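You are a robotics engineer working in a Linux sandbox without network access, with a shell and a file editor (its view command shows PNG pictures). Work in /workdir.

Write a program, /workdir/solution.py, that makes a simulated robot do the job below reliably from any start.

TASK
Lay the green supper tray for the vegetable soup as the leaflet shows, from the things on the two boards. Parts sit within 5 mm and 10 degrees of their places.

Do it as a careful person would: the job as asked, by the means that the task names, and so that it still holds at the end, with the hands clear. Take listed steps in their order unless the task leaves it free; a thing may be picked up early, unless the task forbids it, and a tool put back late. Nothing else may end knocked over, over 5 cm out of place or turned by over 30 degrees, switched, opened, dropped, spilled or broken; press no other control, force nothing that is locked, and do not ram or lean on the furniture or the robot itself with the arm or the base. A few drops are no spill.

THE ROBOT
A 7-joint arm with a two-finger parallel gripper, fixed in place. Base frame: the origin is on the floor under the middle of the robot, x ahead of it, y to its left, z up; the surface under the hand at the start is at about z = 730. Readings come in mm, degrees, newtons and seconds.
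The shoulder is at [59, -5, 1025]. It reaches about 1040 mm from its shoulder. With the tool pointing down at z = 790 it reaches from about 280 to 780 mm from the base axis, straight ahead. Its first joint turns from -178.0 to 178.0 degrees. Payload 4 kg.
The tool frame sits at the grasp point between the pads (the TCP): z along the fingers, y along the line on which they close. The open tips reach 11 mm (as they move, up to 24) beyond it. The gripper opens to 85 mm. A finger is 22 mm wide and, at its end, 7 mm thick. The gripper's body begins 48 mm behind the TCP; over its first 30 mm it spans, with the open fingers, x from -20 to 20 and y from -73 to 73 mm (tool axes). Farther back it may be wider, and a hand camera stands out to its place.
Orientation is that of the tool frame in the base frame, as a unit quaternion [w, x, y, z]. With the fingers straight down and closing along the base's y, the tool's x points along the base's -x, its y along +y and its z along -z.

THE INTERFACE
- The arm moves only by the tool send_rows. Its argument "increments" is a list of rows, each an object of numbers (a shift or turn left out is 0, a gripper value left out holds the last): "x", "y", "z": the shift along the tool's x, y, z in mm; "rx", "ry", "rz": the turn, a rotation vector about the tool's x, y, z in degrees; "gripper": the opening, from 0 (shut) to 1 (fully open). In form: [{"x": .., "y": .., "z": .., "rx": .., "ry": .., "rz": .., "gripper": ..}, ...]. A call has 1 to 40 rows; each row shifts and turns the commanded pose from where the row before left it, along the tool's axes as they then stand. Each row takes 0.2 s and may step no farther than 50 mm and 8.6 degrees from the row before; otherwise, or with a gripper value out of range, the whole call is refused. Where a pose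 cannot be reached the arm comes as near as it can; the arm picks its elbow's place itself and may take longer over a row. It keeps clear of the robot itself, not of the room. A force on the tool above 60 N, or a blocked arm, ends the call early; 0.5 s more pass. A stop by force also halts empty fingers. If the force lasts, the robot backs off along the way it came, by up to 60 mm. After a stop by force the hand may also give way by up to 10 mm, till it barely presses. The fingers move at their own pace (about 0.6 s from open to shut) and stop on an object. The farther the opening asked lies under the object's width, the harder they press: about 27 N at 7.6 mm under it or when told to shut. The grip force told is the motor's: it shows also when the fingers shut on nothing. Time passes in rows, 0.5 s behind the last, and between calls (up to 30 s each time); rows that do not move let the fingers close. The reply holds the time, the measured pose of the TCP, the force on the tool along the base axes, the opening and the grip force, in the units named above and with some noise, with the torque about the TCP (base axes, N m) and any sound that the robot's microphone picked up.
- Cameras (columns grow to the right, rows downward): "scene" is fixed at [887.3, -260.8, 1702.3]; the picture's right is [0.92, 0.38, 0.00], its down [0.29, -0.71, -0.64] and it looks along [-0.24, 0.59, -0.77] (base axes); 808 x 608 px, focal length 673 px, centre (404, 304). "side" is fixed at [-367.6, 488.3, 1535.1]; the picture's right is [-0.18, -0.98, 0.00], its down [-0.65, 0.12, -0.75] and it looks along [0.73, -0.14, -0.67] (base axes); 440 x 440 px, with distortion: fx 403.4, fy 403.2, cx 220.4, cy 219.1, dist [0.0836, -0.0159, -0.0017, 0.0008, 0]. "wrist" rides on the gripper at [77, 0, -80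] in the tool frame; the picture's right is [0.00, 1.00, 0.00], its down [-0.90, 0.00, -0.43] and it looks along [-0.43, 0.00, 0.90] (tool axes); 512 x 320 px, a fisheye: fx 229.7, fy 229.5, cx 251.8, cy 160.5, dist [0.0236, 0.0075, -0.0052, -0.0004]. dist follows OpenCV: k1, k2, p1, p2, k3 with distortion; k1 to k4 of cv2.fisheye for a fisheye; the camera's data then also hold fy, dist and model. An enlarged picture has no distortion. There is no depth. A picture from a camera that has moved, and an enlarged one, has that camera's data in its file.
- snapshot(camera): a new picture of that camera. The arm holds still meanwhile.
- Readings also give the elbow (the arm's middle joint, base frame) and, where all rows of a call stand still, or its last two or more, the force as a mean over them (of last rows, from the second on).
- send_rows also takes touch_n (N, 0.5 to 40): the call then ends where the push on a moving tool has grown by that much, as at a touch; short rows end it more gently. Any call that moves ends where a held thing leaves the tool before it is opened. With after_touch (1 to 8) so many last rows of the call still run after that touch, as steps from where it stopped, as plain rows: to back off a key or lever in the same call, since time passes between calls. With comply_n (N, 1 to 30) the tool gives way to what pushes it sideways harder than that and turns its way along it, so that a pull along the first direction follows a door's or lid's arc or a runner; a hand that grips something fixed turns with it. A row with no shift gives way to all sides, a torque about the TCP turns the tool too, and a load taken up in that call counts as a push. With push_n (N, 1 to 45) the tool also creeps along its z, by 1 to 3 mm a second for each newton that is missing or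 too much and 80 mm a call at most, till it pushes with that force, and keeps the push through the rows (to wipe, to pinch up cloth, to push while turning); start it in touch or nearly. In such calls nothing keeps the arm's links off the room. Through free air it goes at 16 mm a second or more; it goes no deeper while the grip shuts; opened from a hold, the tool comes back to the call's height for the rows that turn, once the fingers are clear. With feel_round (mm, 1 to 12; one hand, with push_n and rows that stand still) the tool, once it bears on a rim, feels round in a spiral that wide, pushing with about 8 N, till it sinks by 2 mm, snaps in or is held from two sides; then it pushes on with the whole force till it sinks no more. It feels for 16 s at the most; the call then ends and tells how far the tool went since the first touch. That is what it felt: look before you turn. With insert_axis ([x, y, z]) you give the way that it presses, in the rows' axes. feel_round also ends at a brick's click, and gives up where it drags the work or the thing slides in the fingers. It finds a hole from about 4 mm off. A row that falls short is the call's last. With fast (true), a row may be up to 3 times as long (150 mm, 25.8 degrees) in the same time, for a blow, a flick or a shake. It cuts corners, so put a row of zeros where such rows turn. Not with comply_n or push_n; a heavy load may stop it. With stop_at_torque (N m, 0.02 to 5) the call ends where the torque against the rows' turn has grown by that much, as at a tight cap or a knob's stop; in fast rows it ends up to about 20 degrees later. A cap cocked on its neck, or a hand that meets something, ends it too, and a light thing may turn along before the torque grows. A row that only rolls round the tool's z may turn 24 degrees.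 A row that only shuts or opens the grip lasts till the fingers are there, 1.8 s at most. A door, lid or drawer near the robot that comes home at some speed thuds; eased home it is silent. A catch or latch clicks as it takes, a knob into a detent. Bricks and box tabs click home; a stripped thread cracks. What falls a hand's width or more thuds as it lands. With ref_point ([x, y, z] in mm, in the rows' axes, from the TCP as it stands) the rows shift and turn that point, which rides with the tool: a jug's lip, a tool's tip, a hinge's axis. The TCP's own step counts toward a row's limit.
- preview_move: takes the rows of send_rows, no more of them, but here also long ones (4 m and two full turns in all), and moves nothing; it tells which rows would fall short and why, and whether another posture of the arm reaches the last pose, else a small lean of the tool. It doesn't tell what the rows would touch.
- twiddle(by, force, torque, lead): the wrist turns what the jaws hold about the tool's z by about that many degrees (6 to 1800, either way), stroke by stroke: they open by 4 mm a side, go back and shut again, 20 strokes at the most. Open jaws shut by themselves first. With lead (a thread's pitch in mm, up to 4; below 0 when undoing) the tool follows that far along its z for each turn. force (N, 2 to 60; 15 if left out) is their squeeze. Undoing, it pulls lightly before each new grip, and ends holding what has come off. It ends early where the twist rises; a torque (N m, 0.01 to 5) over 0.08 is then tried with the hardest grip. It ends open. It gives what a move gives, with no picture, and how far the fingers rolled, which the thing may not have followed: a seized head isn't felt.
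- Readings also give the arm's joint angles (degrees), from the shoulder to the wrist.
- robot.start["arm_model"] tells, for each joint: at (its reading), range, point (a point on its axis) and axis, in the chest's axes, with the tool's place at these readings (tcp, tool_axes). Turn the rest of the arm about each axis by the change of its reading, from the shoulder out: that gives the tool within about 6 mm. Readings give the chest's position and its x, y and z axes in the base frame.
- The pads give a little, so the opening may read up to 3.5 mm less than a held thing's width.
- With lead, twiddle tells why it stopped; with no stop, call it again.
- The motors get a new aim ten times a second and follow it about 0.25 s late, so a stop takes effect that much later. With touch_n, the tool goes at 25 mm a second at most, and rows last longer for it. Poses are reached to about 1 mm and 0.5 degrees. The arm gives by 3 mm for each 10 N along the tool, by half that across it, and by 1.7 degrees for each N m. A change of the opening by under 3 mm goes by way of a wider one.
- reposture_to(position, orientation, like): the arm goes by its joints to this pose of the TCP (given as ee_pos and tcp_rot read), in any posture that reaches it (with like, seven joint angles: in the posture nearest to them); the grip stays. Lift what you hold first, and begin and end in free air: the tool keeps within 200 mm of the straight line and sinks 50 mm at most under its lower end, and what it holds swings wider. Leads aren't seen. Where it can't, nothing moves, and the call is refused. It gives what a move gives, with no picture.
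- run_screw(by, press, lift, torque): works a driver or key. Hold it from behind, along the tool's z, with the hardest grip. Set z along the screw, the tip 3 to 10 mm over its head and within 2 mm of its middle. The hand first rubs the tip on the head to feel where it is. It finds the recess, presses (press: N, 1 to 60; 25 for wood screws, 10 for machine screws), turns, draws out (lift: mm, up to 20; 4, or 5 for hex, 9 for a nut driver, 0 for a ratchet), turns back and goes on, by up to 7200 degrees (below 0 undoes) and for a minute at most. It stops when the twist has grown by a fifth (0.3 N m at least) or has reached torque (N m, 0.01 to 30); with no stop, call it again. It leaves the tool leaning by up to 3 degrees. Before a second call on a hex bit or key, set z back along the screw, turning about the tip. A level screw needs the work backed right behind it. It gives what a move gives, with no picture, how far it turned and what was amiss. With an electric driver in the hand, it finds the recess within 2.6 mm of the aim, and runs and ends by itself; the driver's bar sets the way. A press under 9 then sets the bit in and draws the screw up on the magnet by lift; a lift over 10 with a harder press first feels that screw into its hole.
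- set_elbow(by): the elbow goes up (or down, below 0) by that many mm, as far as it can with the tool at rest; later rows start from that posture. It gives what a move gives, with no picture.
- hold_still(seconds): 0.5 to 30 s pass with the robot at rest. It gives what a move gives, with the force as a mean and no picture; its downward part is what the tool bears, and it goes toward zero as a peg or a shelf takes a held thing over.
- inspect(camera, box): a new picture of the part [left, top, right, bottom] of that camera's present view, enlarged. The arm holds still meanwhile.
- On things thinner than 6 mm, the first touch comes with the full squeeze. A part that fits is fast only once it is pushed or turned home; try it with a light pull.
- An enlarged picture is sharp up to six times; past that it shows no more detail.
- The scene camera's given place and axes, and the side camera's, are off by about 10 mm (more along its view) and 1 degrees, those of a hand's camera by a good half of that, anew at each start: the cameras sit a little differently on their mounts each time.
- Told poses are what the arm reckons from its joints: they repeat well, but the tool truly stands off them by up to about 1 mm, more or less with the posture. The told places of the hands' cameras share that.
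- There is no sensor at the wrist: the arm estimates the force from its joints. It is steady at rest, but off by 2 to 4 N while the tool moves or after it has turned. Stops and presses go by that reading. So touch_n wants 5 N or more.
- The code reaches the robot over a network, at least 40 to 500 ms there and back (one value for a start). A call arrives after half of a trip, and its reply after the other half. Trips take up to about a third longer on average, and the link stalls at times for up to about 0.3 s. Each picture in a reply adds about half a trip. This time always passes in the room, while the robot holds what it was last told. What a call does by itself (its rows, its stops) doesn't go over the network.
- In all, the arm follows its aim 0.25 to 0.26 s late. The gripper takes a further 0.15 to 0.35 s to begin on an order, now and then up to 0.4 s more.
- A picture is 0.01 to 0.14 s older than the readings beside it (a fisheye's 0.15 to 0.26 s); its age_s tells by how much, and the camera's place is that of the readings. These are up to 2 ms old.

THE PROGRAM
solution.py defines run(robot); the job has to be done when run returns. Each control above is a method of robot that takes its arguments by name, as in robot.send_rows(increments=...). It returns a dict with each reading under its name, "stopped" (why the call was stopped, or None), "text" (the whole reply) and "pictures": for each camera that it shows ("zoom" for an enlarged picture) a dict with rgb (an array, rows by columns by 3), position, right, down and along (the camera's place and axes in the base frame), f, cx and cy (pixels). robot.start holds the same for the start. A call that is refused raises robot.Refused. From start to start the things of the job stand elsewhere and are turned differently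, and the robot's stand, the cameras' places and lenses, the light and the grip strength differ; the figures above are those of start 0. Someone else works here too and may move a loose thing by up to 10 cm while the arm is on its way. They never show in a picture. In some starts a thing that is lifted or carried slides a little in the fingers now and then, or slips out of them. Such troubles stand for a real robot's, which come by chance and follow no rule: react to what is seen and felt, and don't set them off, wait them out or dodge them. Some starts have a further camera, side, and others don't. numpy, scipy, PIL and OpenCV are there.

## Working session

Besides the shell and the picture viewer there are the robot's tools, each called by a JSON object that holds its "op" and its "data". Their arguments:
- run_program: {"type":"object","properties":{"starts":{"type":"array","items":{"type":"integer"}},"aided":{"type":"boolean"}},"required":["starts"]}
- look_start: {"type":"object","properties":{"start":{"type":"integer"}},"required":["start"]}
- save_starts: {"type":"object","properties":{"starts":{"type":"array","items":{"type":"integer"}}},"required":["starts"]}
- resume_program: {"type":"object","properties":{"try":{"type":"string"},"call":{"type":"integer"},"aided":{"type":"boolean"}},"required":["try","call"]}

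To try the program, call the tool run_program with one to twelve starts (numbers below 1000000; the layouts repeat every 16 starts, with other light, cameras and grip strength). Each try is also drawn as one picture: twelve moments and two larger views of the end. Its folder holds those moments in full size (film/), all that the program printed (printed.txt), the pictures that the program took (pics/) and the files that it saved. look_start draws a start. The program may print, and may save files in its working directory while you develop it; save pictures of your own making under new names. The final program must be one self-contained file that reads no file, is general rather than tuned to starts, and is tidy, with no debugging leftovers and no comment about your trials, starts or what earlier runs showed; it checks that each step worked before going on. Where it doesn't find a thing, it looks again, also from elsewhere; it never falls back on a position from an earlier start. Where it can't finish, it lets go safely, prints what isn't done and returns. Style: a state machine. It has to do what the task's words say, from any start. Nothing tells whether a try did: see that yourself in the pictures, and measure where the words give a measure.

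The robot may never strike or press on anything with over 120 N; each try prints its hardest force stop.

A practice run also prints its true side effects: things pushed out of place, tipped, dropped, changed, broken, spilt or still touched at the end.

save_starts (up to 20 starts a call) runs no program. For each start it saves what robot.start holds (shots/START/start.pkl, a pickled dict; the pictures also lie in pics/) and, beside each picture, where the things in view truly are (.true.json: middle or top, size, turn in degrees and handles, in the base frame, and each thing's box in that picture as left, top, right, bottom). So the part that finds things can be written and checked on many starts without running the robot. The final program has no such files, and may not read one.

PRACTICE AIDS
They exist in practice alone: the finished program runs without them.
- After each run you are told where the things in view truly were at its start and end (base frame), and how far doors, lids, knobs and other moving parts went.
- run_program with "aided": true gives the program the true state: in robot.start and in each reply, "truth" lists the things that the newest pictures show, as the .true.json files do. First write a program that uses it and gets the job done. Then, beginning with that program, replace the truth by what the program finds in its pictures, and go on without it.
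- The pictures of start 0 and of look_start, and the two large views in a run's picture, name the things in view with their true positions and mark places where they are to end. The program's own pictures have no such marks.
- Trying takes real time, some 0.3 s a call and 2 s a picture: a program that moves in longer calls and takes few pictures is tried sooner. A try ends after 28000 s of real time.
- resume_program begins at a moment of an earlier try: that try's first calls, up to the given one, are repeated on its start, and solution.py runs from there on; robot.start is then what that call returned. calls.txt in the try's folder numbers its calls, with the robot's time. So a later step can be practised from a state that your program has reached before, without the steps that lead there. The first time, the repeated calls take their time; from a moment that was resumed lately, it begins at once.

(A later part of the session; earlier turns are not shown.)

```bash
cd /workdir && cat src/a_base.py src/b_shape.py src/c_view.py
```

```text
"""Lays the green supper tray for the vegetable soup.

The leaflet's order: cruet block, salt and pepper pots, the two cruets, saucer, bowl, toast rack, three toasts, spoon.

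Each thing is a small coloured solid that is fitted to the edges and colours in the pictures. The cameras are first
corrected against each other on the tablecloth's pattern. Lengths are in mm, angles in degrees, poses 4 x 4 matrices.
The "strip" is the row of board, tray and board: its x runs along the row and its y away from the robot.

States:
    SURVEY -> CHOOSE -> INSPECT -> APPROACH -> GRASP -> LIFT -> CARRY -> ALIGN -> LOWER -> RELEASE -> VERIFY -> CHOOSE
    CHOOSE -> REVIEW -> END              when every part sits in its place
    PUT_BACK -> INSPECT                  when a part hangs badly in the fingers or does not go in
    LOST -> SEARCH -> CHOOSE             when a part has slipped out; SEARCH also when a thing is not where it was
    GIVE_UP -> END                       when a step has failed too often
"""
import collections
import contextlib
import enum
import functools
import typing

import cv2
import numpy as np
from scipy import ndimage
from scipy.spatial import ConvexHull
from scipy.spatial.transform import Rotation

# ---------------------------------------------------------------- geometry

UP = np.array([0.0, 0.0, 1.0])
FINGERS_DOWN = np.diag([1.0, -1.0, -1.0, 1.0])


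def frame(shift=(0, 0, 0), turn=(0, 0, 0)):
    """A rigid transform from a shift (mm) and a rotation vector (degrees), or a stack of them."""
    shift, turn = np.broadcast_arrays(np.array(shift, float), np.array(turn, float))
    pose = np.zeros(shift.shape[:-1] + (4, 4))
    pose[..., :3, :3] = Rotation.from_rotvec(turn.copy(), degrees=True).as_matrix()
    pose[..., :3, 3], pose[..., 3, 3] = shift, 1
    return pose


def flat(x, y, z=0.0, yaw=0.0):
    return frame((x, y, z), (0, 0, yaw))


def inverse(pose):
    return np.linalg.inv(pose)


def apply(pose, points):
    """Transforms points by one pose, or a list of points by each of a stack of poses."""
    shift = pose[:3, 3] if pose.ndim == 2 else pose[..., None, :3, 3]
    return np.asarray(points, float) @ pose[..., :3, :3].swapaxes(-1, -2) + shift


def raised(pose, height):
    return frame((0, 0, height)) @ pose


def unit(vectors):
    vectors = np.asarray(vectors, float)
    return vectors / np.maximum(np.linalg.norm(vectors, axis=-1, keepdims=True), 1e-9)


def wrap(angle, period=360.0):
    return (angle + period / 2) % period - period / 2


def bearing(vectors):
    return np.degrees(np.arctan2(vectors[..., 1], vectors[..., 0]))


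def angle_between(a, b):
    return np.degrees(np.arccos(np.clip((unit(a) * unit(b)).sum(-1), -1, 1)))


def heading(angle):
    angle = np.radians(angle)
    return np.stack([np.cos(angle), np.sin(angle), np.zeros_like(angle)], -1)


def rotation_of(pose):
    return Rotation.from_matrix(pose[:3, :3]).as_rotvec(degrees=True)


def tilt_of(pose):
    return angle_between(pose[..., :3, 2], UP)


def difference(a, b):
    """Distance (mm) and angle (degrees) between two poses."""
    return np.linalg.norm(a[:3, 3] - b[:3, 3]), np.linalg.norm(rotation_of(inverse(a) @ b))


def tool_pose(point, yaw, lean=(0, 0)):
    """The tool pointing down with its camera side towards yaw, then leant about its own x and y."""
    return flat(*point, yaw) @ FINGERS_DOWN @ frame(turn=(*lean, 0))


def yaw_and_lean(pose):
    """The inverse of tool_pose."""
    x, y, z, w = Rotation.from_matrix((pose @ FINGERS_DOWN)[:3, :3]).as_quat()
    yaw = wrap(2 * np.degrees(np.arctan2(z, w)))
    return yaw, rotation_of(inverse(tool_pose((0, 0, 0), yaw)) @ pose)[:2]


def line_of_poses(start, goal, step, turn=0.0):
    """Tool poses along the straight line to a goal; of the ways round to its yaw, they take the nearest to turn."""
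    (yaw, lean), (goal_yaw, goal_lean) = yaw_and_lean(start), yaw_and_lean(goal)
    here, there = start[:3, 3], goal[:3, 3]
    turn += wrap(goal_yaw - yaw - turn)
    angle = np.hypot(turn, np.linalg.norm(goal_lean - lean))
    count = int(np.ceil(max(np.linalg.norm(there - here) / step, angle / min(7.0, step / 3.5), 1)))
    return [tool_pose(here + (there - here) * t, yaw + turn * t, lean + (goal_lean - lean) * t)
            for t in np.arange(1, count + 1) / count]


def grid(*axes):
    return np.stack(np.meshgrid(*axes, indexing="ij"), -1).reshape(-1, len(axes)).astype(float)


# ---------------------------------------------------------------- solids


class Solid:
    """A triangle mesh whose faces carry colour names, with any further visible lines (marks) on it."""

    def __init__(self, *pieces, marks=()):
        offsets = np.cumsum([0] + [len(piece[0]) for piece in pieces])
        self.vertices = np.concatenate([piece[0] for piece in pieces] + list(marks))
        self.faces = np.concatenate([piece[1] + offset for piece, offset in zip(pieces, offsets)])
        self.paint = np.concatenate([piece[2] for piece in pieces])
        corners = self.vertices[self.faces]
        spans = np.cross(corners[:, 1] - corners[:, 0], corners[:, 2] - corners[:, 0])
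        self.normals, self.areas, self.middles = unit(spans), np.linalg.norm(spans, axis=1) / 2, corners.mean(1)
        halves = self.faces[:, [0, 1, 1, 2, 2, 0]].reshape(-1, 2)
        order = np.lexsort(np.sort(halves, axis=1).T)
        self.edges, self.sides = halves[order[::2]], (order // 3).reshape(-1, 2)
        left, right = self.sides.T
        self.border = self.paint[left] != self.paint[right]
        self.crease = (self.normals[left] * self.normals[right]).sum(1) < 0.75
        starts = offsets[-1] + np.cumsum([0] + [len(mark) for mark in marks])
        self.marks = np.array([(start + i, start + (i + 1) % len(mark)) for start, mark in zip(starts, marks)
                               for i in range(len(mark))], int).reshape(-1, 2)
        self.low, self.high = self.vertices.min(0), self.vertices.max(0)
        self.centre = (self.low + self.high) / 2
        self.radius = np.linalg.norm(self.vertices - self.centre, axis=1).max()

    def cloud(self):
        """Points about a millimetre and a half apart all over the surface."""
        return self.surface(int(self.areas.sum() / 2))[0]

    def depth(self, points):
        """How far points lie within the box round the solid."""
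        return np.minimum(points - self.low, self.high - points).min(-1)

    def surface(self, count):
        """Evenly spread points on the surface, and the face that each lies on."""
        steps = np.arange(count) + 0.5
        faces = np.searchsorted(np.cumsum(self.areas), steps / count * self.areas.sum())
        across, along = np.sqrt(steps * 0.7549 % 1)[:, None], (steps * 0.5698 % 1)[:, None]
        a, b, c = self.vertices[self.faces[faces]].transpose(1, 0, 2)
        return a + across * (b - a + along * (c - b)), faces


def loft(loops, paint, pose=np.eye(4)):
    """A closed skin over loops of equal length; paint names one colour, or one for each cap and band."""
    loops = np.array(loops, float)
    count, length = loops.shape[:2]
    paint = [paint] * (count + 1) if isinstance(paint, str) else paint
    vertices = np.concatenate([loops.reshape(-1, 3), loops[[0, -1]].mean(1)])
    here = np.arange(length)
    there, last = (here + 1) % length, (count - 1) * length
    bands = [np.c_[there, here, np.full(length, count * length)]]
    for start in range(0, last, length):
        bands.append(start + np.r_[np.c_[here, there, there + length], np.c_[here, there + length, here + length]])
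    bands.append(np.c_[last + here, last + there, np.full(length, count * length + 1)])
    faces = np.concatenate(bands)
    if np.linalg.det(vertices[faces]).sum() < 0:
        faces = faces[:, ::-1]
    return apply(pose, vertices), faces, np.repeat(paint, [len(band) for band in bands])


def circle(radius, z=0.0, count=36):
    angles = np.linspace(0, 2 * np.pi, count, endpoint=False)
    return np.c_[radius * np.cos(angles), radius * np.sin(angles), np.full(count, z)]


def lathe(profile, paint, count=36):
    return loft([circle(radius, z, count) for radius, z in profile], paint)


def rounded(length, width, corner, z):
    return [(x * (length / 2 - corner), y * (width / 2 - corner), z) + corner * heading(90 * quarter + angle)
            for quarter, (x, y) in enumerate([(1, 1), (-1, 1), (-1, -1), (1, -1)]) for angle in range(0, 91, 18)]


def box(low, high, paint, pose=np.eye(4)):
    (x0, y0, z0), (x1, y1, z1) = low, high
    return loft([[(x0, y0, z), (x1, y0, z), (x1, y1, z), (x0, y1, z)] for z in (z0, z1)], paint, pose)


def bar(start, end, half_x, half_y):
    """A box round a line: its frame and its half sizes."""
    start, end = np.array(start, float), np.array(end, float)
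    along = unit(end - start)
    side = unit(np.cross(along, [1.0, 1e-3, 0.0]))
    pose = np.eye(4)
    pose[:3] = np.array([np.cross(side, along), side, along, (start + end) / 2]).T
    return pose, np.array([half_x, half_y, np.linalg.norm(end - start) / 2])


def boxes_solid(boxes):
    return Solid(*[box(-half, half, "black", pose) for pose, half in boxes])


# ---------------------------------------------------------------- the hand

FULL_GAP = 85.0


def tip_reach(gap):
    """How far the finger tips stand beyond the TCP."""
    return np.sqrt(57.5 ** 2 - (gap / 2 - 5.7) ** 2) - 33.0


def hand_boxes(gap):
    """The hand as boxes in the tool frame; the two pads come first."""
    tip, face = tip_reach(gap), gap / 2
    swing = np.radians(46.0 * (1 - gap / FULL_GAP))
    knuckle_y, knuckle_z = 30.6 + 31.8 * np.cos(swing - 0.13), -83.5 + 31.8 * np.sin(swing - 0.13)
    finger = [((face + 3.3, tip - 37.5), (face + 3.3, tip), 11.0, 3.3),
              ((face + 10.0, tip - 45.0), (face + 10.0, tip - 6.3), 7.5, 3.5),
              ((13.0, -78.0), (face + 7.6, tip - 39.0), 19.5, 6.0),
              ((face + 8.0, tip - 43.0), (face + 30.0, tip - 50.0), 13.5, 5.5),
              ((knuckle_y, knuckle_z - 5.0), (face + 25.0, tip - 47.0), 13.5, 6.0),
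              ((30.0, -84.0), (knuckle_y, knuckle_z), 6.0, 9.0)]
    boxes = [bar((0, side * a[0], a[1]), (0, side * b[0], b[1]), half_x, half_y)
             for a, b, half_x, half_y in finger for side in (1, -1)]
    return boxes + [bar((0, 0, -68), (0, 0, -48), 15, 27), bar((0, 0, -100), (0, 0, -68), 15, 41),
                    bar((0, 0, -200), (0, 0, -98), 37, 37), bar((0, 0, -350), (0, 0, -200), 46, 46),
                    bar((-43, 0, -121), (-43, 0, -82), 12, 13), bar((86, 0, -110.5), (74.5, 0, -87), 12, 13),
                    bar((53, 0, -124), (53, 0, -104), 18, 5), bar((56, 0, -168), (56, 0, -135), 21, 46)]


@functools.cache
def hand_solid(gap):
    return boxes_solid(hand_boxes(gap))


@functools.cache
def fingers_solid(gap):
    """What the hand's own camera can see of the hand."""
    return boxes_solid(hand_boxes(gap)[:14])


@functools.cache
def hand_points(gap):
    """Points on the hand: a close-set group on the fingers, and one on all the rest."""
    boxes = hand_boxes(gap)
    groups = []
    for group, spacing in ((boxes[:4], 4.0), (boxes[4:], 14.0)):
        points = []
        for pose, half in group:
            spots = grid(*(np.linspace(-1, 1, int(2 * side / spacing) + 2) for side in half))
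            points.append(apply(pose, half * spots[(abs(spots) == 1).sum(1) > (spacing < 10)]))
        groups.append(np.concatenate(points))
    return groups


# ---------------------------------------------------------------- pictures and cameras

# Against the cloth's white: log brightness, red over green, green over blue; then their spreads.
COLOURS = {"cloth": (-0.10, 0.02, 0.00, 0.35, 0.040, 0.035), "pink": (-0.45, 0.30, -0.14, 0.35, 0.200, 0.090),
           "white": (-0.15, -0.02, 0.11, 0.32, 0.045, 0.050), "black": (-1.35, 0.03, 0.05, 0.40, 0.080, 0.080),
           "wood": (-0.42, 0.18, 0.40, 0.30, 0.040, 0.065), "walnut": (-1.25, 0.27, 0.30, 0.45, 0.080, 0.110),
           "toast": (-0.45, 0.22, 0.62, 0.32, 0.045, 0.100), "yellow": (-0.22, 0.145, 1.00, 0.30, 0.045, 0.220),
           "oil": (-0.20, 0.035, 0.66, 0.28, 0.035, 0.120), "green": (-0.90, -0.22, 0.58, 0.30, 0.100, 0.200),
           "tray": (-0.50, -0.54, 0.19, 0.35, 0.110, 0.060), "blue": (-1.30, -0.15, -0.27, 0.35, 0.080, 0.150),
           "red": (-0.92, 0.49, 0.40, 0.28, 0.080, 0.090), "purple": (-1.40, 0.46, -0.45, 0.35, 0.140, 0.180),
           "crumb": (-0.15, 0.14, 0.53, 0.22, 0.030, 0.055)}


class Camera:
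    """A camera whose true place differs from the told one by a small correction."""

    def __init__(self, name, picture, tool):
        self.name, self.on_hand = name, name == "wrist"
        self.mount = (inverse(tool) if self.on_hand else np.eye(4)) @ told_pose(picture)
        self.f, self.centre = picture["f"], np.array([picture["cx"], picture["cy"]])
        self.size = np.array(picture["rgb"].shape[1::-1])
        self.correction = np.eye(4)
        self.white = cloth_white([picture["rgb"]])

    def pose(self, tool):
        return (tool if self.on_hand else np.eye(4)) @ self.mount @ self.correction

    def box(self, centre, radius, tool):
        """The part of the whole picture that shows a ball; None where its middle lies outside."""
        local = apply(inverse(self.pose(tool)), centre)
        local = local + min(radius, 0.9 * local[2]) * np.r_[[(0, 0, 0)], heading(np.arange(0, 360, 90))]
        off_axis = np.radians(angle_between(local, UP))[:, None]
        pixels = self.centre + self.f * unit(local[:, :2]) * (off_axis if self.on_hand else np.tan(off_axis))
        if local[0, 2] < 0 or (pixels[0] < 0).any() or (pixels[0] > self.size).any():
            return None
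        least = self.size.max() / 12
        low, high = np.minimum(pixels.min(0), pixels[0] - least), np.maximum(pixels.max(0), pixels[0] + least)
        return [int(edge) for edge in (*np.maximum(low, 0), *np.minimum(high, self.size))]


class View:
    """One pinhole picture with its camera's data, and the tool's pose and the robot's bodies when it was taken."""

    def __init__(self, picture, camera, tool, bodies):
        self.rgb = np.ascontiguousarray(picture["rgb"], dtype=np.uint8)
        self.camera, self.tool, self.bodies = camera, tool, bodies
        self.told = told_pose(picture)
        self.f = picture["f"]
        self.centre = np.array([picture["cx"], picture["cy"]]) - 0.5
        self.size = np.array(self.rgb.shape[1::-1])
        self.own = np.eye(4)

    @property
    def pose(self):
        return self.told @ self.camera.correction @ self.own

    @property
    def eye(self):
        return self.pose[:3, 3]

    def colours(self):
        """For each named colour, how surely each pixel has it (0 to 255)."""
        smooth = cv2.GaussianBlur(self.rgb.astype(np.float32), (0, 0), 1.1)
        red, green, blue = cv2.split(np.log((smooth + 6) / (self.camera.white + 6)))
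        features = (green, red - green, green - blue)
        odds = np.array([np.exp(-0.5 * sum(((feature - mean) / spread) ** 2
                                           for feature, mean, spread in zip(features, model[:3], model[3:])))
                         for model in COLOURS.values()])
        shares = dict(zip(COLOURS, (255 * odds / (odds.sum(0) + 0.01)).astype(np.uint8)))
        return dict(shares, dark=shares["black"] + shares["walnut"], toast=shares["toast"] + shares["crumb"],
                    cut=shares["crumb"] + shares["oil"])

    def colour_at(self, paints, pixels):
        """How surely the pixels have the colours named for their first axis; unknown colours count half."""
        found = np.full(pixels.shape[:-1], 0.5)
        for paint in self.colours.keys() & set(paints):
            found[paints == paint] = sample(self.colours[paint], pixels[paints == paint]) / 255
        return found

    def project(self, points):
        local = apply(inverse(self.pose), points)
        return local[..., :2] / np.maximum(local[..., 2:], 1.0) * self.f + self.centre

    def rays(self, pixels):
        local = np.concatenate([(pixels - self.centre) / self.f, np.ones_like(pixels[..., :1])], -1)
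        return local @ self.pose[:3, :3].T

    def on_level(self, pixels, z):
        rays = self.rays(pixels)
        return self.eye + rays * ((z - self.eye[2]) / np.minimum(rays[..., 2:], -1e-3))

    def shows(self, pixels, margin=2):
        return ((pixels > margin) & (pixels < self.size - 1 - margin)).all(-1)

    def scale_at(self, point):
        """Pixels per mm at a point."""
        return self.f / max(apply(inverse(self.pose), point)[2], 1.0)


def told_pose(picture):
    pose = np.eye(4)
    axes = np.array([picture["right"], picture["down"], picture["along"]], float).T
    pose[:3, :3] = Rotation.from_matrix(axes).as_matrix()
    pose[:3, 3] = picture["position"]
    return pose


def sample(image, pixels):
    """Bilinear look-up of an image at an array of pixel positions; zero outside."""
    shape = pixels.shape[:-1]
    count = int(np.prod(shape))
    if count == 0:
        return np.zeros(shape + image.shape[2:], image.dtype)
    padded = np.zeros((-(-count // 1024) * 1024, 2), np.float32)
    padded[:count] = np.clip(pixels.reshape(-1, 2), -1e4, 1e4)
    found = cv2.remap(image, padded.reshape(-1, 1024, 2), None, cv2.INTER_LINEAR)
    return found.reshape((-1,) + image.shape[2:])[:count].reshape(shape + image.shape[2:])


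def pinkness(rgb):
    red, green, blue = cv2.split(cv2.GaussianBlur(rgb.astype(np.float32), (0, 0), 1.0))
    return np.clip((red + blue - 2 * green) / (red + green + blue + 30), 0, 1)


def cloth_white(pictures):
    """The colour of the bright ground between the cloth's pink flowers."""
    grounds = []
    for rgb in pictures:
        smooth = cv2.GaussianBlur(rgb.astype(np.float32), (0, 0), 0.8)
        red, green, blue = cv2.split(smooth)
        flowers = (pinkness(rgb) > 0.1) & (blue > 1.06 * green) & (red > 1.25 * green) & (red > 80)
        grounds.append(smooth[cv2.blur(flowers.astype(np.float32), (25, 25)) > 0.08])
    ground = np.concatenate(grounds)
    if len(ground) < 500:
        return np.full(3, 180, np.float32)
    low, high = np.percentile(ground[:, 1], (60, 90))
    return np.median(ground[(ground[:, 1] >= low) & (ground[:, 1] <= high)], axis=0)


def coarse_shift(views, reference, middle):
    """The level shift that lays the tray and the boards of some views onto those of the reference views."""
    step, reach = 5.0, 26
    plane = middle + grid(*[np.arange(-750, 750, step)] * 2, [0]).reshape(300, 300, 3)
    plans = [sum(sample(np.dstack([view.colours["tray"], view.colours["wood"]]) / np.float32(255) - np.float32(0.3),
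                        view.project(plane)) for view in group).clip(-0.3, 0.5) for group in (reference, views)]
    score = cv2.matchTemplate(plans[0], plans[1][reach:-reach, reach:-reach], cv2.TM_CCORR)
    return np.r_[np.subtract(np.unravel_index(score.argmax(), score.shape), reach) * step, 0]


def cloth_matches(views, middle, table_z, search):
    """Tracks of tablecloth patches over the views: (patch, view, column, row) in each line."""
    step, half = 1.5, 14
    xs, ys = (np.arange(c - 750, c + 750, step) for c in middle[:2])
    plane = grid(xs, ys, [table_z]).reshape(len(xs), len(ys), 3)
    maps, covers = [], []
    for view in views:
        pixels = view.project(plane)
        sharp = (view.f * (view.eye[2] - table_z) / ((plane - view.eye) ** 2).sum(-1)) > 0.35
        cover = view.shows(pixels) & sharp
        maps.append(sample(pinkness(view.rgb), pixels) * cover)
        covers.append(cv2.erode(cover.astype(np.uint8), np.ones((2 * half + 5,) * 2)))
    reach = half + int(search / step)
    tracks = []
    corners = grid(np.arange(reach, len(xs) - reach, 20), np.arange(reach, len(ys) - reach, 20)).astype(int)
    for patch, (i, j) in enumerate(corners):
        cuts = {k: maps[k][i - half:i + half + 1, j - half:j + half + 1]
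                for k in range(len(views)) if covers[k][i, j]}
        cuts = {k: cut for k, cut in cuts.items() if cut.std() > 0.03}
        if len(cuts) < 2:
            continue
        first = max(cuts, key=lambda k: np.percentile(cuts[k], 70))
        found = {first: np.zeros(2)}
        for k in set(cuts) - {first}:
            score = cv2.matchTemplate(maps[k][i - reach:i + reach + 1, j - reach:j + reach + 1], cuts[first],
                                      cv2.TM_CCOEFF_NORMED)
            a, b = np.unravel_index(score.argmax(), score.shape)
            if score[a, b] > 0.88 and 0 < min(a, b) and max(a, b) < len(score) - 1:
                found[k] = np.array([a + peak_shift(*score[a - 1:a + 2, b]),
                                     b + peak_shift(*score[a, b - 1:b + 2])]) - (reach - half)
        if len(found) > 1:
            tracks += [(patch, k, *views[k].project(plane[i, j] + [*(shift * step), 0])) for k, shift in found.items()]
    return np.array(tracks).reshape(-1, 4)


def peak_shift(before, at, after):
    """Where the top of a parabola through three neighbouring values lies."""
    return 0.5 * (before - after) / np.minimum(before - 2 * at + after, -1e-9)


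def calibrate(views, middle, table_z):
    """Corrects the cameras until all views agree on the cloth's pattern; returns the table's height and the misfit."""
    cameras = list(dict.fromkeys(view.camera for view in views))
    for camera in cameras:
        camera.white = cloth_white([view.rgb for view in views if view.camera is camera])
    hand_views = [view for view in views if view.camera.on_hand]
    spread = np.r_[np.tile([10, 10, 10, 1, 1, 1], len(cameras)),
                   np.tile([0.4, 0.4, 0.4, 0.05, 0.05, 0.05], len(hand_views)), 1.5]

    def misfits(values, tracks):
        changes = frame(*values[:-1].reshape(-1, 2, 3).swapaxes(0, 1))
        for camera, change in zip(cameras, changes):
            camera.correction = change
        for view, change in zip(hand_views, changes[len(cameras):]):
            view.own = change
        spots = np.zeros((len(tracks), 2))
        for k, view in enumerate(views):
            spots[tracks[:, 1] == k] = view.on_level(tracks[tracks[:, 1] == k, 2:], table_z + values[-1])[:, :2]
        _, patch, counts = np.unique(tracks[:, 0], return_inverse=True, return_counts=True)
        means = np.transpose([np.bincount(patch, axis) / counts for axis in spots.T])
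        return (spots - means[patch]).ravel()

    values, scatter = np.zeros(len(spread)), np.inf
    misfits(values, np.zeros((0, 4)))
    for k, camera in enumerate(cameras):
        if not camera.on_hand:
            shift = coarse_shift([view for view in views if view.camera is camera], hand_views, middle)
            values[6 * k:6 * k + 3] = shift @ camera.mount[:3, :3]
    misfits(values, np.zeros((0, 4)))
    for search in (38, 6, 4):
        tracks = cloth_matches(views, middle, table_z + values[-1], search)
        if len(tracks) < 100:
            return table_z, np.inf
        errors = misfits(values, tracks)
        for _ in range(6):
            slopes = np.transpose([misfits(values + 1e-3 * way, tracks) - errors for way in np.eye(len(values))]) * 1e3
            scatter = max(1.5 * np.median(abs(errors)), 0.1)
            weights = 1 / (1 + (errors / (2 * scatter)) ** 2) / max(scatter, 0.3) ** 2
            normal = slopes.T @ (slopes * weights[:, None]) + np.diag(spread ** -2)
            values = values - np.linalg.solve(normal, slopes.T @ (weights * errors) + values / spread ** 2)
            errors = misfits(values, tracks)
    return table_z + values[-1], scatter
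```

```bash
cd /workdir && cat src/d_fit.py src/e_models.py
```

```text
# ---------------------------------------------------------------- matching solids to pictures

FAINT, SURE = 0.12, 0.27
SCATTER = np.r_[np.zeros((1, 6)), np.random.default_rng(0).normal(size=(63, 6))]


class Sighting(typing.NamedTuple):
    """A fitted pose, the shares of its edges and colours that the pictures bear out, and how many views show it."""
    pose: np.ndarray
    support: float = 0.0
    fill: float = 0.0
    seen: float = 0.0

    @property
    def merit(self):
        return self.support * min(self.fill / 0.5, 1.0)


def hidden(points, camera_pose, bodies):
    """Which points the bodies (solid, pose) hide from a camera."""
    to_camera = inverse(camera_pose)
    local = apply(to_camera, points)
    depth = np.maximum(local[:, 2], 1.0)
    rays = (local / depth[:, None]).astype(np.float32)
    covered = local[:, 2] < 5
    for solid, pose in bodies:
        placed = to_camera @ pose
        centre = apply(placed, solid.centre)
        near = (np.linalg.norm(np.cross(unit(rays), centre), axis=1) < solid.radius) & ~covered
        if not near.any():
            continue
        facing = ((apply(inverse(placed), (0, 0, 0)) - solid.middles) * solid.normals).sum(1) > 1e-3
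        a, b, c = apply(placed, solid.vertices)[solid.faces[facing]].transpose(1, 0, 2)
        walls = np.array([np.cross(b, c), np.cross(c, a), np.cross(a, b)])
        walls = (walls / (walls[0] * a).sum(1)[:, None]).astype(np.float32)
        shares = rays[near] @ walls.transpose(0, 2, 1)
        covered[near] = ((shares.min(0) > 0) & (shares.sum(0) * (depth[near, None] - 2.5) > 1)).any(1)
    return covered


def contour(solid, pose, view, bodies, count=160):
    """Visible points on the solid's edges: place, outward normal in the picture, colour, weight, whether a border."""
    eye = apply(inverse(pose), view.eye)
    front = (((eye - solid.middles) * solid.normals).sum(1) > 0)[solid.sides]
    border = (front[:, 0] != front[:, 1]) | (front.all(1) & solid.border)
    chosen = np.flatnonzero(border | (front.all(1) & solid.crease))
    edges = np.r_[np.where(front[chosen, :1], solid.edges[chosen], solid.edges[chosen, ::-1]), solid.marks]
    faces = np.r_[np.where(front[chosen, 0], *solid.sides[chosen].T), np.zeros(len(solid.marks), int)]
    weights = np.r_[np.where(border[chosen], 1.0, 0.4), np.ones(len(solid.marks))]
    border = np.r_[border[chosen], np.zeros(len(solid.marks), bool)]
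    corners = apply(pose, solid.vertices)[edges]
    spans = np.diff(view.project(corners), axis=1)[:, 0]
    lengths = np.linalg.norm(spans, axis=1) + 1e-6
    ends = np.cumsum(lengths)
    spots = (np.arange(count) + 0.5) / count * ends[-1]
    which = np.searchsorted(ends, spots)
    share = ((ends[which] - spots) / lengths[which])[:, None]
    points = corners[which, 0] * share + corners[which, 1] * (1 - share)
    keep = view.shows(view.project(points))
    keep[keep] = ~hidden(points[keep], view.pose, [(solid, pose)] + bodies + view.bodies)
    which = which[keep]
    return points[keep], unit(spans[which, ::-1] * (-1, 1)), solid.paint[faces[which]], weights[which], border[which]


def edge_candidates(view, pixels, normals, paints, border, scale, reach):
    """The likeliest edges within reach (mm) along each normal: their offsets (mm) and merits (0 to 1)."""
    depth, sharpness = max(round(1.8 * scale), 2), max(0.3 * scale, 1.1)
    offsets = np.arange(-int(reach * scale) - 2 * depth, int(reach * scale) + 2 * depth + 1)
    spots = pixels[:, None] + offsets[:, None] * normals[:, None]
    sideways = (normals[:, ::-1] * (1, -1))[:, None] * sharpness
    rgb = np.mean([sample(view.rgb, spots + k * sideways) for k in (-2, -1, 0, 1, 2)], axis=0, dtype=np.float32)
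    grey = rgb.mean(2, keepdims=True)
    slope = ndimage.gaussian_filter1d(2.5 * rgb - 1.5 * grey, sharpness, axis=1, order=1) * sharpness
    strength = np.linalg.norm(slope / (ndimage.uniform_filter1d(grey, 2 * depth + 1, axis=1) + 15), axis=2)
    colour = ndimage.uniform_filter1d(view.colour_at(paints, spots), depth | 1, axis=1)
    inside, outside = np.roll(colour, depth, axis=1), np.roll(colour, -depth, axis=1)
    agreement = np.where(border[:, None], inside * (1 - 0.5 * outside), np.maximum(inside, outside))
    before, after = np.roll(strength, 1, axis=1), np.roll(strength, -1, axis=1)
    peaks = (strength > before) & (strength >= after) & (abs(offsets) <= reach * scale) & view.shows(spots, 4)
    merits = peaks * strength ** 2 / (strength ** 2 + 0.05 ** 2) * (0.3 + 0.7 * agreement)
    places = (offsets + peak_shift(before, strength, after).clip(-1, 1)) / scale
    best = np.argsort(-merits, axis=1)[:, :5]
    return np.take_along_axis(places, best, 1), np.take_along_axis(merits, best, 1)


def edge_system(solid, pose, views, bodies, pivot, reach):
    """Edge candidates of all views, and how each edge point moves with the pose and with its view's own error."""
    nudges = pivot @ frame(*(0.1 * np.eye(6)).reshape(6, 2, 3).swapaxes(0, 1)) @ inverse(pivot)
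    rows = []
    for k, view in enumerate(views):
        points, normals, paints, weights, border = contour(solid, pose, view, bodies)
        if len(points) < 8:
            continue
        pixels, scale = view.project(points), view.scale_at(points.mean(0))
        slopes = np.zeros((len(points), 6 + 2 * len(views)))
        slopes[:, :6] = ((view.project(apply(nudges, points)) - pixels) * normals).sum(2).T / (0.1 * scale)
        slopes[:, 6 + 2 * k:8 + 2 * k] = normals * (0.3 if view.camera.on_hand else 0.9)
        candidates = edge_candidates(view, pixels, normals, paints, border, scale, max(reach, 4 / scale))
        rows.append((slopes, *candidates, weights * min(scale, 1.5), np.full(len(points), 0.7 / scale)))
    return [np.concatenate(column) for column in zip(*rows)]


def fit(solid, guess, views, bodies, spread, pivot=None):
    """The pose that suits the views best; spread gives the guess's doubt along and about the pivot's axes."""
    pivot = frame(guess[:3, 3]) if pivot is None else pivot
    spread = np.array(spread, float)
    stiffness = np.r_[spread ** -2, np.ones(2 * len(views))]
    doubt = spread[:3].max() + np.radians(spread[3:].max()) * solid.radius / 2
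    change, pose, support = np.zeros(6), guess, 0.0
    for reach, scatter in ((min(2.5 * doubt + 2, 28), 1.0), (min(doubt + 2, 7), 0.2), (2.5, 0.0)):
        system = edge_system(solid, pose, views, bodies, pivot, reach)
        if not system:
            return Sighting(guess)
        slopes, places, merits, weights, grain = system
        starts = SCATTER[:int(63 * scatter) + 1] * spread * scatter
        values = np.pad(starts, ((0, 0), (0, 2 * len(views))))
        anchor = np.r_[change, np.zeros(2 * len(views))]
        for tolerance in np.geomspace(reach / 2.5, max(reach / 12, 0.5), 6):
            width = np.hypot(tolerance, grain)
            gaps = (places - (values @ slopes.T)[..., None]).astype(np.float32)
            pulls = merits * np.exp(-0.5 * (gaps / width[:, None]) ** 2)
            best = pulls.argmax(2)[..., None]
            gap, pull = (np.take_along_axis(table, best, 2)[..., 0] for table in (gaps, pulls))
            weighted = slopes.T * (pull * weights / (4 * np.hypot(0.5, width / 3) ** 2))[:, None]
            drive = weighted @ gap[..., None] - (stiffness * (values + anchor))[..., None]
            values = values + np.linalg.solve(weighted @ slopes + np.diag(stiffness), drive)[..., 0]
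        supports = pull @ weights / weights.sum()
        winner = (supports - 0.002 * (stiffness * (values + anchor) ** 2)[:, :6].sum(1)).argmax()
        change, support = change + values[winner, :6], supports[winner]
        pose = pivot @ frame(values[winner, :3], values[winner, 3:6]) @ inverse(pivot) @ pose
    return Sighting(pose, support, *colour_fill(solid, pose, views, bodies))


def colour_fill(solid, pose, views, bodies):
    """How well the solid's visible surface has its colours, and the sum of its visible shares over the views."""
    points, faces = solid.surface(200)
    points, normals = apply(pose, points), solid.normals[faces] @ pose[:3, :3].T
    total = weight = seen = 0.0
    for view in views:
        facing = (unit(view.eye - points) * normals).sum(1).clip(0) * (solid.paint[faces] != "any")
        facing[facing > 0] *= ~hidden(points[facing > 0], view.pose, [(solid, pose)])
        pixels = view.project(points)
        visible = facing * view.shows(pixels)
        visible[visible > 0] *= ~hidden(points[visible > 0], view.pose, bodies + view.bodies)
        total += visible @ view.colour_at(solid.paint[faces], pixels)
        weight += visible.sum()
        seen += visible.sum() / max(facing.sum(), 1e-6)
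    return total / max(weight, 1e-6), seen


def colour_volume(paints, views, points):
    """How far all views that show a point agree that it has one of the colours."""
    roots, counts = np.zeros(points.shape[:-1], np.float32), np.zeros(points.shape[:-1], np.float32)
    middle = points.reshape(-1, 3).mean(0)
    for view in views:
        coarse = grid(*(np.arange(4, size, 8) for size in view.size[::-1]))[:, ::-1]
        clear = ~hidden(view.on_level(coarse, middle[2]), view.pose, view.bodies)
        clear = cv2.resize(clear.reshape(len(range(4, view.size[1], 8)), -1).astype(np.float32), tuple(view.size))
        share = cv2.blur(sum(view.colours[paint] / np.float32(255) for paint in view.colours.keys() & paints), (5, 5))
        found = sample(np.dstack([np.sqrt(share.clip(0, 1)) * clear, clear]), view.project(points))
        roots += found[..., 0]
        counts += found[..., 1]
    return (roots / (counts + 0.3)) ** 2


def probes(solid, attitude):
    """Points within the solid's coloured skin, and points a little beside it."""
    count = int(max(solid.areas.sum() / 250, 100))
    points, faces = solid.surface(count)
    within = apply(attitude, (points - solid.normals[faces])[solid.paint[faces] != "any"])
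    beside = apply(attitude, solid.surface(3000)[0]) + 15 * heading(137.5 * np.arange(3000))
    walls = ConvexHull(apply(attitude, solid.vertices)[:, :2]).equations
    beside = beside[(beside[:, :2] @ walls[:, :2].T + walls[:, 2]).max(1) > 6]
    return within, beside[::int(len(beside) / (0.6 * count)) + 1]


def proposals(solid, attitudes, views, region, half, levels, taken=(), cell=5.0):
    """Rough poses in a region, best first, where the colours form the solid's shape, besides the poses taken."""
    corners = apply(attitudes, solid.vertices)
    pad = int((abs(corners[..., :2]).max() + 15) / cell) + 2
    counts = [int(2 * side / cell) + 1 for side in half]
    axes = [np.arange(-pad, count + pad) * cell - side for count, side in zip(counts, half)]
    axes.append(np.arange(0, corners[..., 2].max() + max(levels) + 2 * cell, cell))
    points = apply(region, grid(*axes)).reshape(*map(len, axes), 3)
    volume = colour_volume(set(solid.paint), views, points)
    for pose in taken:
        volume[solid.depth(apply(inverse(pose), points)) > -9] = 0
    volume = np.ascontiguousarray(volume.transpose(2, 0, 1))

    def mean_at(spots):
        cells = np.round(spots / cell).astype(int) + (pad, pad, 0)
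        return sum(volume[max(k, 0), i:i + counts[0], j:j + counts[1]] for i, j, k in cells) / len(cells)

    trials, scores = [], []
    for attitude in attitudes:
        within, beside = probes(solid, attitude)
        trials += [raised(attitude, level) for level in levels]
        scores += [mean_at(within + level * UP) - mean_at(beside + level * UP) for level in levels]
    best, choice = np.max(scores, axis=0), np.argmax(scores, axis=0)
    tops = np.argwhere((best == ndimage.maximum_filter(best, 5)) & (best > max(0.4 * best.max(), 0.05)))
    return [region @ flat(i * cell - half[0], j * cell - half[1]) @ trials[choice[i, j]]
            for i, j in sorted(tops.tolist(), key=lambda top: -best[tuple(top)])]


# ---------------------------------------------------------------- the things of the job

TRAY_FLOOR, BOARD_TOP, HOLE_FLOOR, SAUCER_WELL, RACK_FLOOR = 3.4, 9.0, 6.5, 4.0, 6.3
HOLES = {"olive oil cruet": (-73, 19.0), "salt pot": (-24, 16.5), "pepper pot": (24, 16.5),
         "almond oil cruet": (73, 19.0)}
RACK_PITCH = 25.5
BOARD_SLOTS = [(78, -85), (78, -49), (78, -13)]
UPRIGHT, ON_SIDE, ON_END, UPSIDE_DOWN = (0, 0, 0), (90, 0, 0), (0, 90, 0), (0, 180, 0)


def pot_solid(side, top):
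    return Solid(lathe([(15.4, 0), (15.5, 48.5), (12.5, 57.8), (7.5, 59.9), (0.5, 61)], [side] * 2 + [top] * 4, 28))


def cruet_solid(glass, label, cap):
    profile = [(18, 0), (18, 34), (18, 61.5), (18, 70.5), (9.5, 90), (9.5, 101.7), (10.8, 101.7), (10.8, 116)]
    return Solid(lathe(profile, ["any", "any", label, glass, glass, glass, cap, cap, cap], 28))


def tray_solid():
    profile = [(6, 0), (0, 14.6), (2, 15), (5, 8), (8, 4.8), (12, TRAY_FLOOR)]
    return Solid(loft([rounded(320 - 2 * inset, 215 - 2 * inset, 25 - inset, z) for inset, z in profile], "tray"))


def board_solid(slots):
    ribs = [box((x - 30, y + side - 2.5, BOARD_TOP), (x + 30, y + side + 2.5, 24.8), "wood")
            for x, y in slots for side in (-9.8, 9.8)]
    return Solid(loft([rounded(279.5, 214.6, 12.5, z) for z in (0, BOARD_TOP - 0.5)], "wood"), *ribs)


def block_solid():
    return Solid(box((-99.8, -26.8, 0), (99.8, 26.8, 25.6), "walnut"),
                 marks=[circle(radius, 25.6) + (x, 0, 0) for x, radius in HOLES.values()])


def saucer_solid():
    profile = [(33, 0), (36, 1.5), (50, 9), (61, 16.8), (60, 17.9), (48, 10.5), (34, SAUCER_WELL)]
    return Solid(lathe(profile, "yellow", 48))


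def bowl_solid():
    outside = [(25, 0), (25, 6), (36.1, 12), (42.6, 20), (47.4, 30), (50.4, 42), (52, 54), (49, 54.2)]
    inside = [(47.4, 42), (44.4, 30), (39.5, 21), (32, 13), (20, 8)]
    return Solid(lathe(outside + inside, ["any"] * 4 + ["yellow"] * 4 + ["white"] * 6, 48))


def rack_solid():
    section = [(-5.9, 3.6), (5.9, 3.6), (5.9, 24.4), (2.2, 30.5), (-2.2, 30.5), (-5.9, 24.4)]
    fins = [loft([[(x, place * RACK_PITCH + y, z) for y, z in section] for x in (-25.6, 25.6)], "white")
            for place in (-1.5, -0.5, 0.5, 1.5)]
    return Solid(box((-26.7, -45, 0), (26.7, 45, 4.8), "white"), *fins)


def toast_solid():
    side = [(45.6, 0), (45, 34), (47, 44), (43.5, 50), (36, 54), (20, 56)]
    outline = side + [(0, 57.4)] + [(-x, z) for x, z in side[::-1]]
    vertices, faces, paint = loft([[(x, y, z) for x, z in outline] for y in (-5.3, 5.3)], "toast")
    return Solid((vertices, faces, np.where(vertices[faces, 2].max(1) > 0, paint, "cut")))


def spoon_solid():
    """The spoon as it lies, handle towards +x: place, half width, rim and keel of each section."""
    sections = [(-61, 3.3, 26, 22), (-58, 8.4, 25.4, 16), (-53, 13.5, 22.7, 9), (-43, 17.8, 18.8, 5),
                (-33, 18.5, 13.8, 2.5), (-22, 16.3, 10.6, 0.5), (-10, 12.3, 8, 1), (2, 9.1, 7, 2), (15, 7.2, 6.9, 2),
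                (35, 6.8, 6.6, 1.4), (55, 6.8, 5.8, 0.5), (61, 5.2, 4.5, 0.5), (63.7, 2.5, 3.7, 1.5)]
    return Solid(loft([[(x, half * np.cos(a), rim - (rim - keel) * np.sin(a)) for a in np.linspace(0, np.pi, 7)]
                       for x, half, rim, keel in sections], "yellow"))


class Grip(typing.NamedTuple):
    """A way to hold a thing: the tool's pose in its frame as it stands and as it hangs, and the finger gaps."""
    pose: np.ndarray
    hanging: np.ndarray
    width: float
    opening: float
    release: float
    run_up: float
    cost: float


def grips(spots, leans, width, opening, release, run_up, depth=0.0, side=np.eye(4), sag=0.0):
    """Grips at each spot (x, y, z, cost), which comes to lie depth behind the tips; either way round, at each lean."""
    back = frame((0, 0, depth - tip_reach(width)))
    return [Grip(*frame(spot, [(0, 0, 0), (sag, 0, 0)]) @ side @ tool_pose((0, 0, 0), yaw, (0, lean)) @ back,
                 width, opening, release, run_up, cost + (lean / 40) ** 2)
            for *spot, cost in spots for yaw in (0, 180) for lean in leans]


def level_grips(spots, leans, *gaps, side=np.eye(4)):
    """Grips whose lowest pad corners come down to the spots."""
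    return [grip for lean in leans for grip in
            grips([(x, y, z + 11 * abs(np.sin(np.radians(lean))), cost) for x, y, z, cost in spots], [lean], *gaps,
                  side=side)]


def rested(solid, turn):
    """A solid turned by a rotation vector, with its middle over the origin and its lowest point on the ground."""
    pose = frame(turn=turn) @ frame(-solid.centre)
    return raised(pose, -apply(pose, solid.vertices)[:, 2].min())


def lying(holds, rest=ON_SIDE):
    """Grips that are given for a thing that has turned over, in its own frame."""
    back = inverse(frame(turn=rest))
    return [grip._replace(pose=back @ grip.pose, hanging=back @ grip.hanging) for grip in holds]


class Thing:
    """Something on the table. It looks the same when turned by its period; a round one has period 0."""

    def __init__(self, name, solid, period, holds=(), support=None, place=None, sunk=0.0, falls=(), tilts=()):
        self.name, self.solid, self.period, self.grips = name, solid, period, holds
        self.support, self.place, self.sunk = support, place, sunk
        self.rests, self.tilts = [UPRIGHT, *falls], [(tilt, 0, 0) for tilt in tilts]
        self.pose, self.laid, self.least_merit = None, False, SURE
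        self.marks = [(0, 0, 0), solid.centre]
        if support:
            support.marks.append(place[:3, 3])

    @property
    def centre(self):
        return apply(self.pose, self.solid.centre)

    @property
    def seat(self):
        """Its place on what it is to stand on."""
        return self.support.pose @ self.place

    @property
    def turns(self):
        """The turns about its axis that leave it looking the same."""
        return np.array([flat(0, 0, 0, yaw) for yaw in range(0, 360, self.period or 10)])

    def attitudes(self, rests, step=10):
        """Its poses on level ground at the origin, turned over by each of these rotation vectors, at all headings."""
        return np.array([flat(0, 0, 0, yaw) @ rested(self.solid, rest) for rest in rests
                         for yaw in range(0, (self.period or 1) if rest == UPRIGHT else 360, step)])

    def nearest_turn(self, pose, model):
        """The look-alike of a pose that is most like the model pose."""
        if self.period:
            return min(pose @ self.turns, key=lambda turned: difference(turned, model)[1])
        return pose @ flat(0, 0, 0, bearing((inverse(pose) @ model)[:3, 0]))

    def offset_between(self, own, pose):
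        """How far (mm) one of its poses is off another at its foot, middle and seats, and by what angle (degrees)."""
        own = self.nearest_turn(own, pose)
        shifts = apply(own, self.marks) - apply(pose, self.marks)
        return np.linalg.norm(shifts, axis=1).max(), difference(own, pose)[1]


def supper_things():
    """The tray, the two boards, and the parts in the order of the leaflet with their places."""
    leans, steep, crosswise = range(-45, 46, 15), range(-60, 61, 15), flat(0, 0, 0, 90)
    tray = Thing("tray", tray_solid(), 180)
    boards = [Thing("board", board_solid(slots), 180) for slots in ([], BOARD_SLOTS)]
    block_spots = [(x, 0, 12.5, (x / 45) ** 2) for x in range(-60, 61, 15)]
    block = Thing("cruet block", block_solid(), 180, level_grips(block_spots, leans, 54, 68, 61, 32),
                  tray, flat(0, 67, TRAY_FLOOR))
    pot_grips = (grips([(0, 0, 37, 0), (0, 0, 44, 0.7)], leans, 31, 45, 39, 55, 11)
                 + grips([(0, 0, 40, 1.5)], steep, 31, 45, 39, 50, 5)
                 + lying(grips([(0, -28, 0, 2)], leans[1:-1], 31, 45, 39, 35, 7, side=crosswise)))
    cruet_grips = (grips([(0, 0, 65, 0)], leans, 36, 50, 44, 80, 11)
                   + grips([(0, 0, 60, 1.5)], steep, 36, 50, 44, 75, 5)
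                   + lying(grips([(0, -48, 0, 2)], leans[1:-1], 36, 50, 44, 40, 8, side=crosswise)))
    shakers = [Thing(name, solid, 0, holds, block, flat(HOLES[name][0], 0, HOLE_FLOOR), 19, [ON_SIDE], [60])
               for name, solid, holds in [("salt pot", pot_solid("white", "white"), pot_grips),
                                          ("pepper pot", pot_solid("dark", "black"), pot_grips),
                                          ("olive oil cruet", cruet_solid("green", "blue", "red"), cruet_grips),
                                          ("almond oil cruet", cruet_solid("oil", "purple", "white"), cruet_grips)]]
    saucer_grips = grips([(0, -52.5, 12.2, 0)], [0], 4, 12, 10, 32, side=frame(turn=(50, 0, 0)), sag=7.5)
    saucer_grips += grips([(0, -53.5, 13.2, 1)], [-20, 0, 20], 4, 12, 10, 32, side=frame(turn=(46, 0, 0)), sag=11.5)
    saucer = Thing("saucer", saucer_solid(), 0, saucer_grips, tray, flat(-83, -31, TRAY_FLOOR))
    bowl_grips = grips([(0, -47.5, 36, 0)], leans, 4, 20, 13, 38, side=frame(turn=(10, 0, 0)))
    bowl = Thing("bowl", bowl_solid(), 0, bowl_grips, saucer, flat(0, 0, SAUCER_WELL))
    rack_spots = [(0, y, 6, (y / RACK_PITCH) ** 4) for y in (0, -25.5, 25.5, -38, 38)] + [(0, 0, 12, 0.5)]
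    rack = Thing("toast rack", rack_solid(), 180, level_grips(rack_spots, leans, 53, 68, 61, 42, side=crosswise),
                 tray, flat(98, -31, TRAY_FLOOR))
    toast_spots = [(x, 0, z, abs(x) / 20 + cost) for x in (-18, 0, 18) for z, cost in ((36, 0), (43, 0.5), (50.5, 2))]
    toast_grips = (level_grips(toast_spots, leans, 11, 20, 15, 36)
                   + lying(level_grips([(x, -28, -3.5, 2) for x in (-14, 14)], steep, 56, 70, 66, 36))
                   + lying(grips([(x, 0, -20, 2) for x in (-24, 24)], (-45, 45), 11, 20, 15, 36), UPSIDE_DOWN))
    toasts = [Thing("toast", toast_solid(), 180, toast_grips, rack, flat(0, slot * RACK_PITCH, RACK_FLOOR), 24,
                    [ON_END, ON_SIDE, UPSIDE_DOWN], [30, 60]) for slot in (1, -1, 0)]
    spoon_spots = [(27, 0, 0.8, 0), (40, 0, 0.8, 0.4), (46, 0, 1.2, 1)]
    spoon_grips = (level_grips(spoon_spots, range(-24, 25, 12), 14, 28, 20, 30)
                   + level_grips([(12, 0, 2.5, 3), (27, 0, 2.5, 3), (46, 0, 2.5, 4)], [0], 14, 20, 20, 30)
                   + level_grips([(-32, 0, 10, 6)], [-24, 0, 24], 36, 44, 44, 30))
    spoon = Thing("spoon", spoon_solid(), 360, spoon_grips, tray, flat(13.3, -38, TRAY_FLOOR, -90))
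    return tray, boards, [block, *shakers, saucer, bowl, rack, *toasts, spoon]
```

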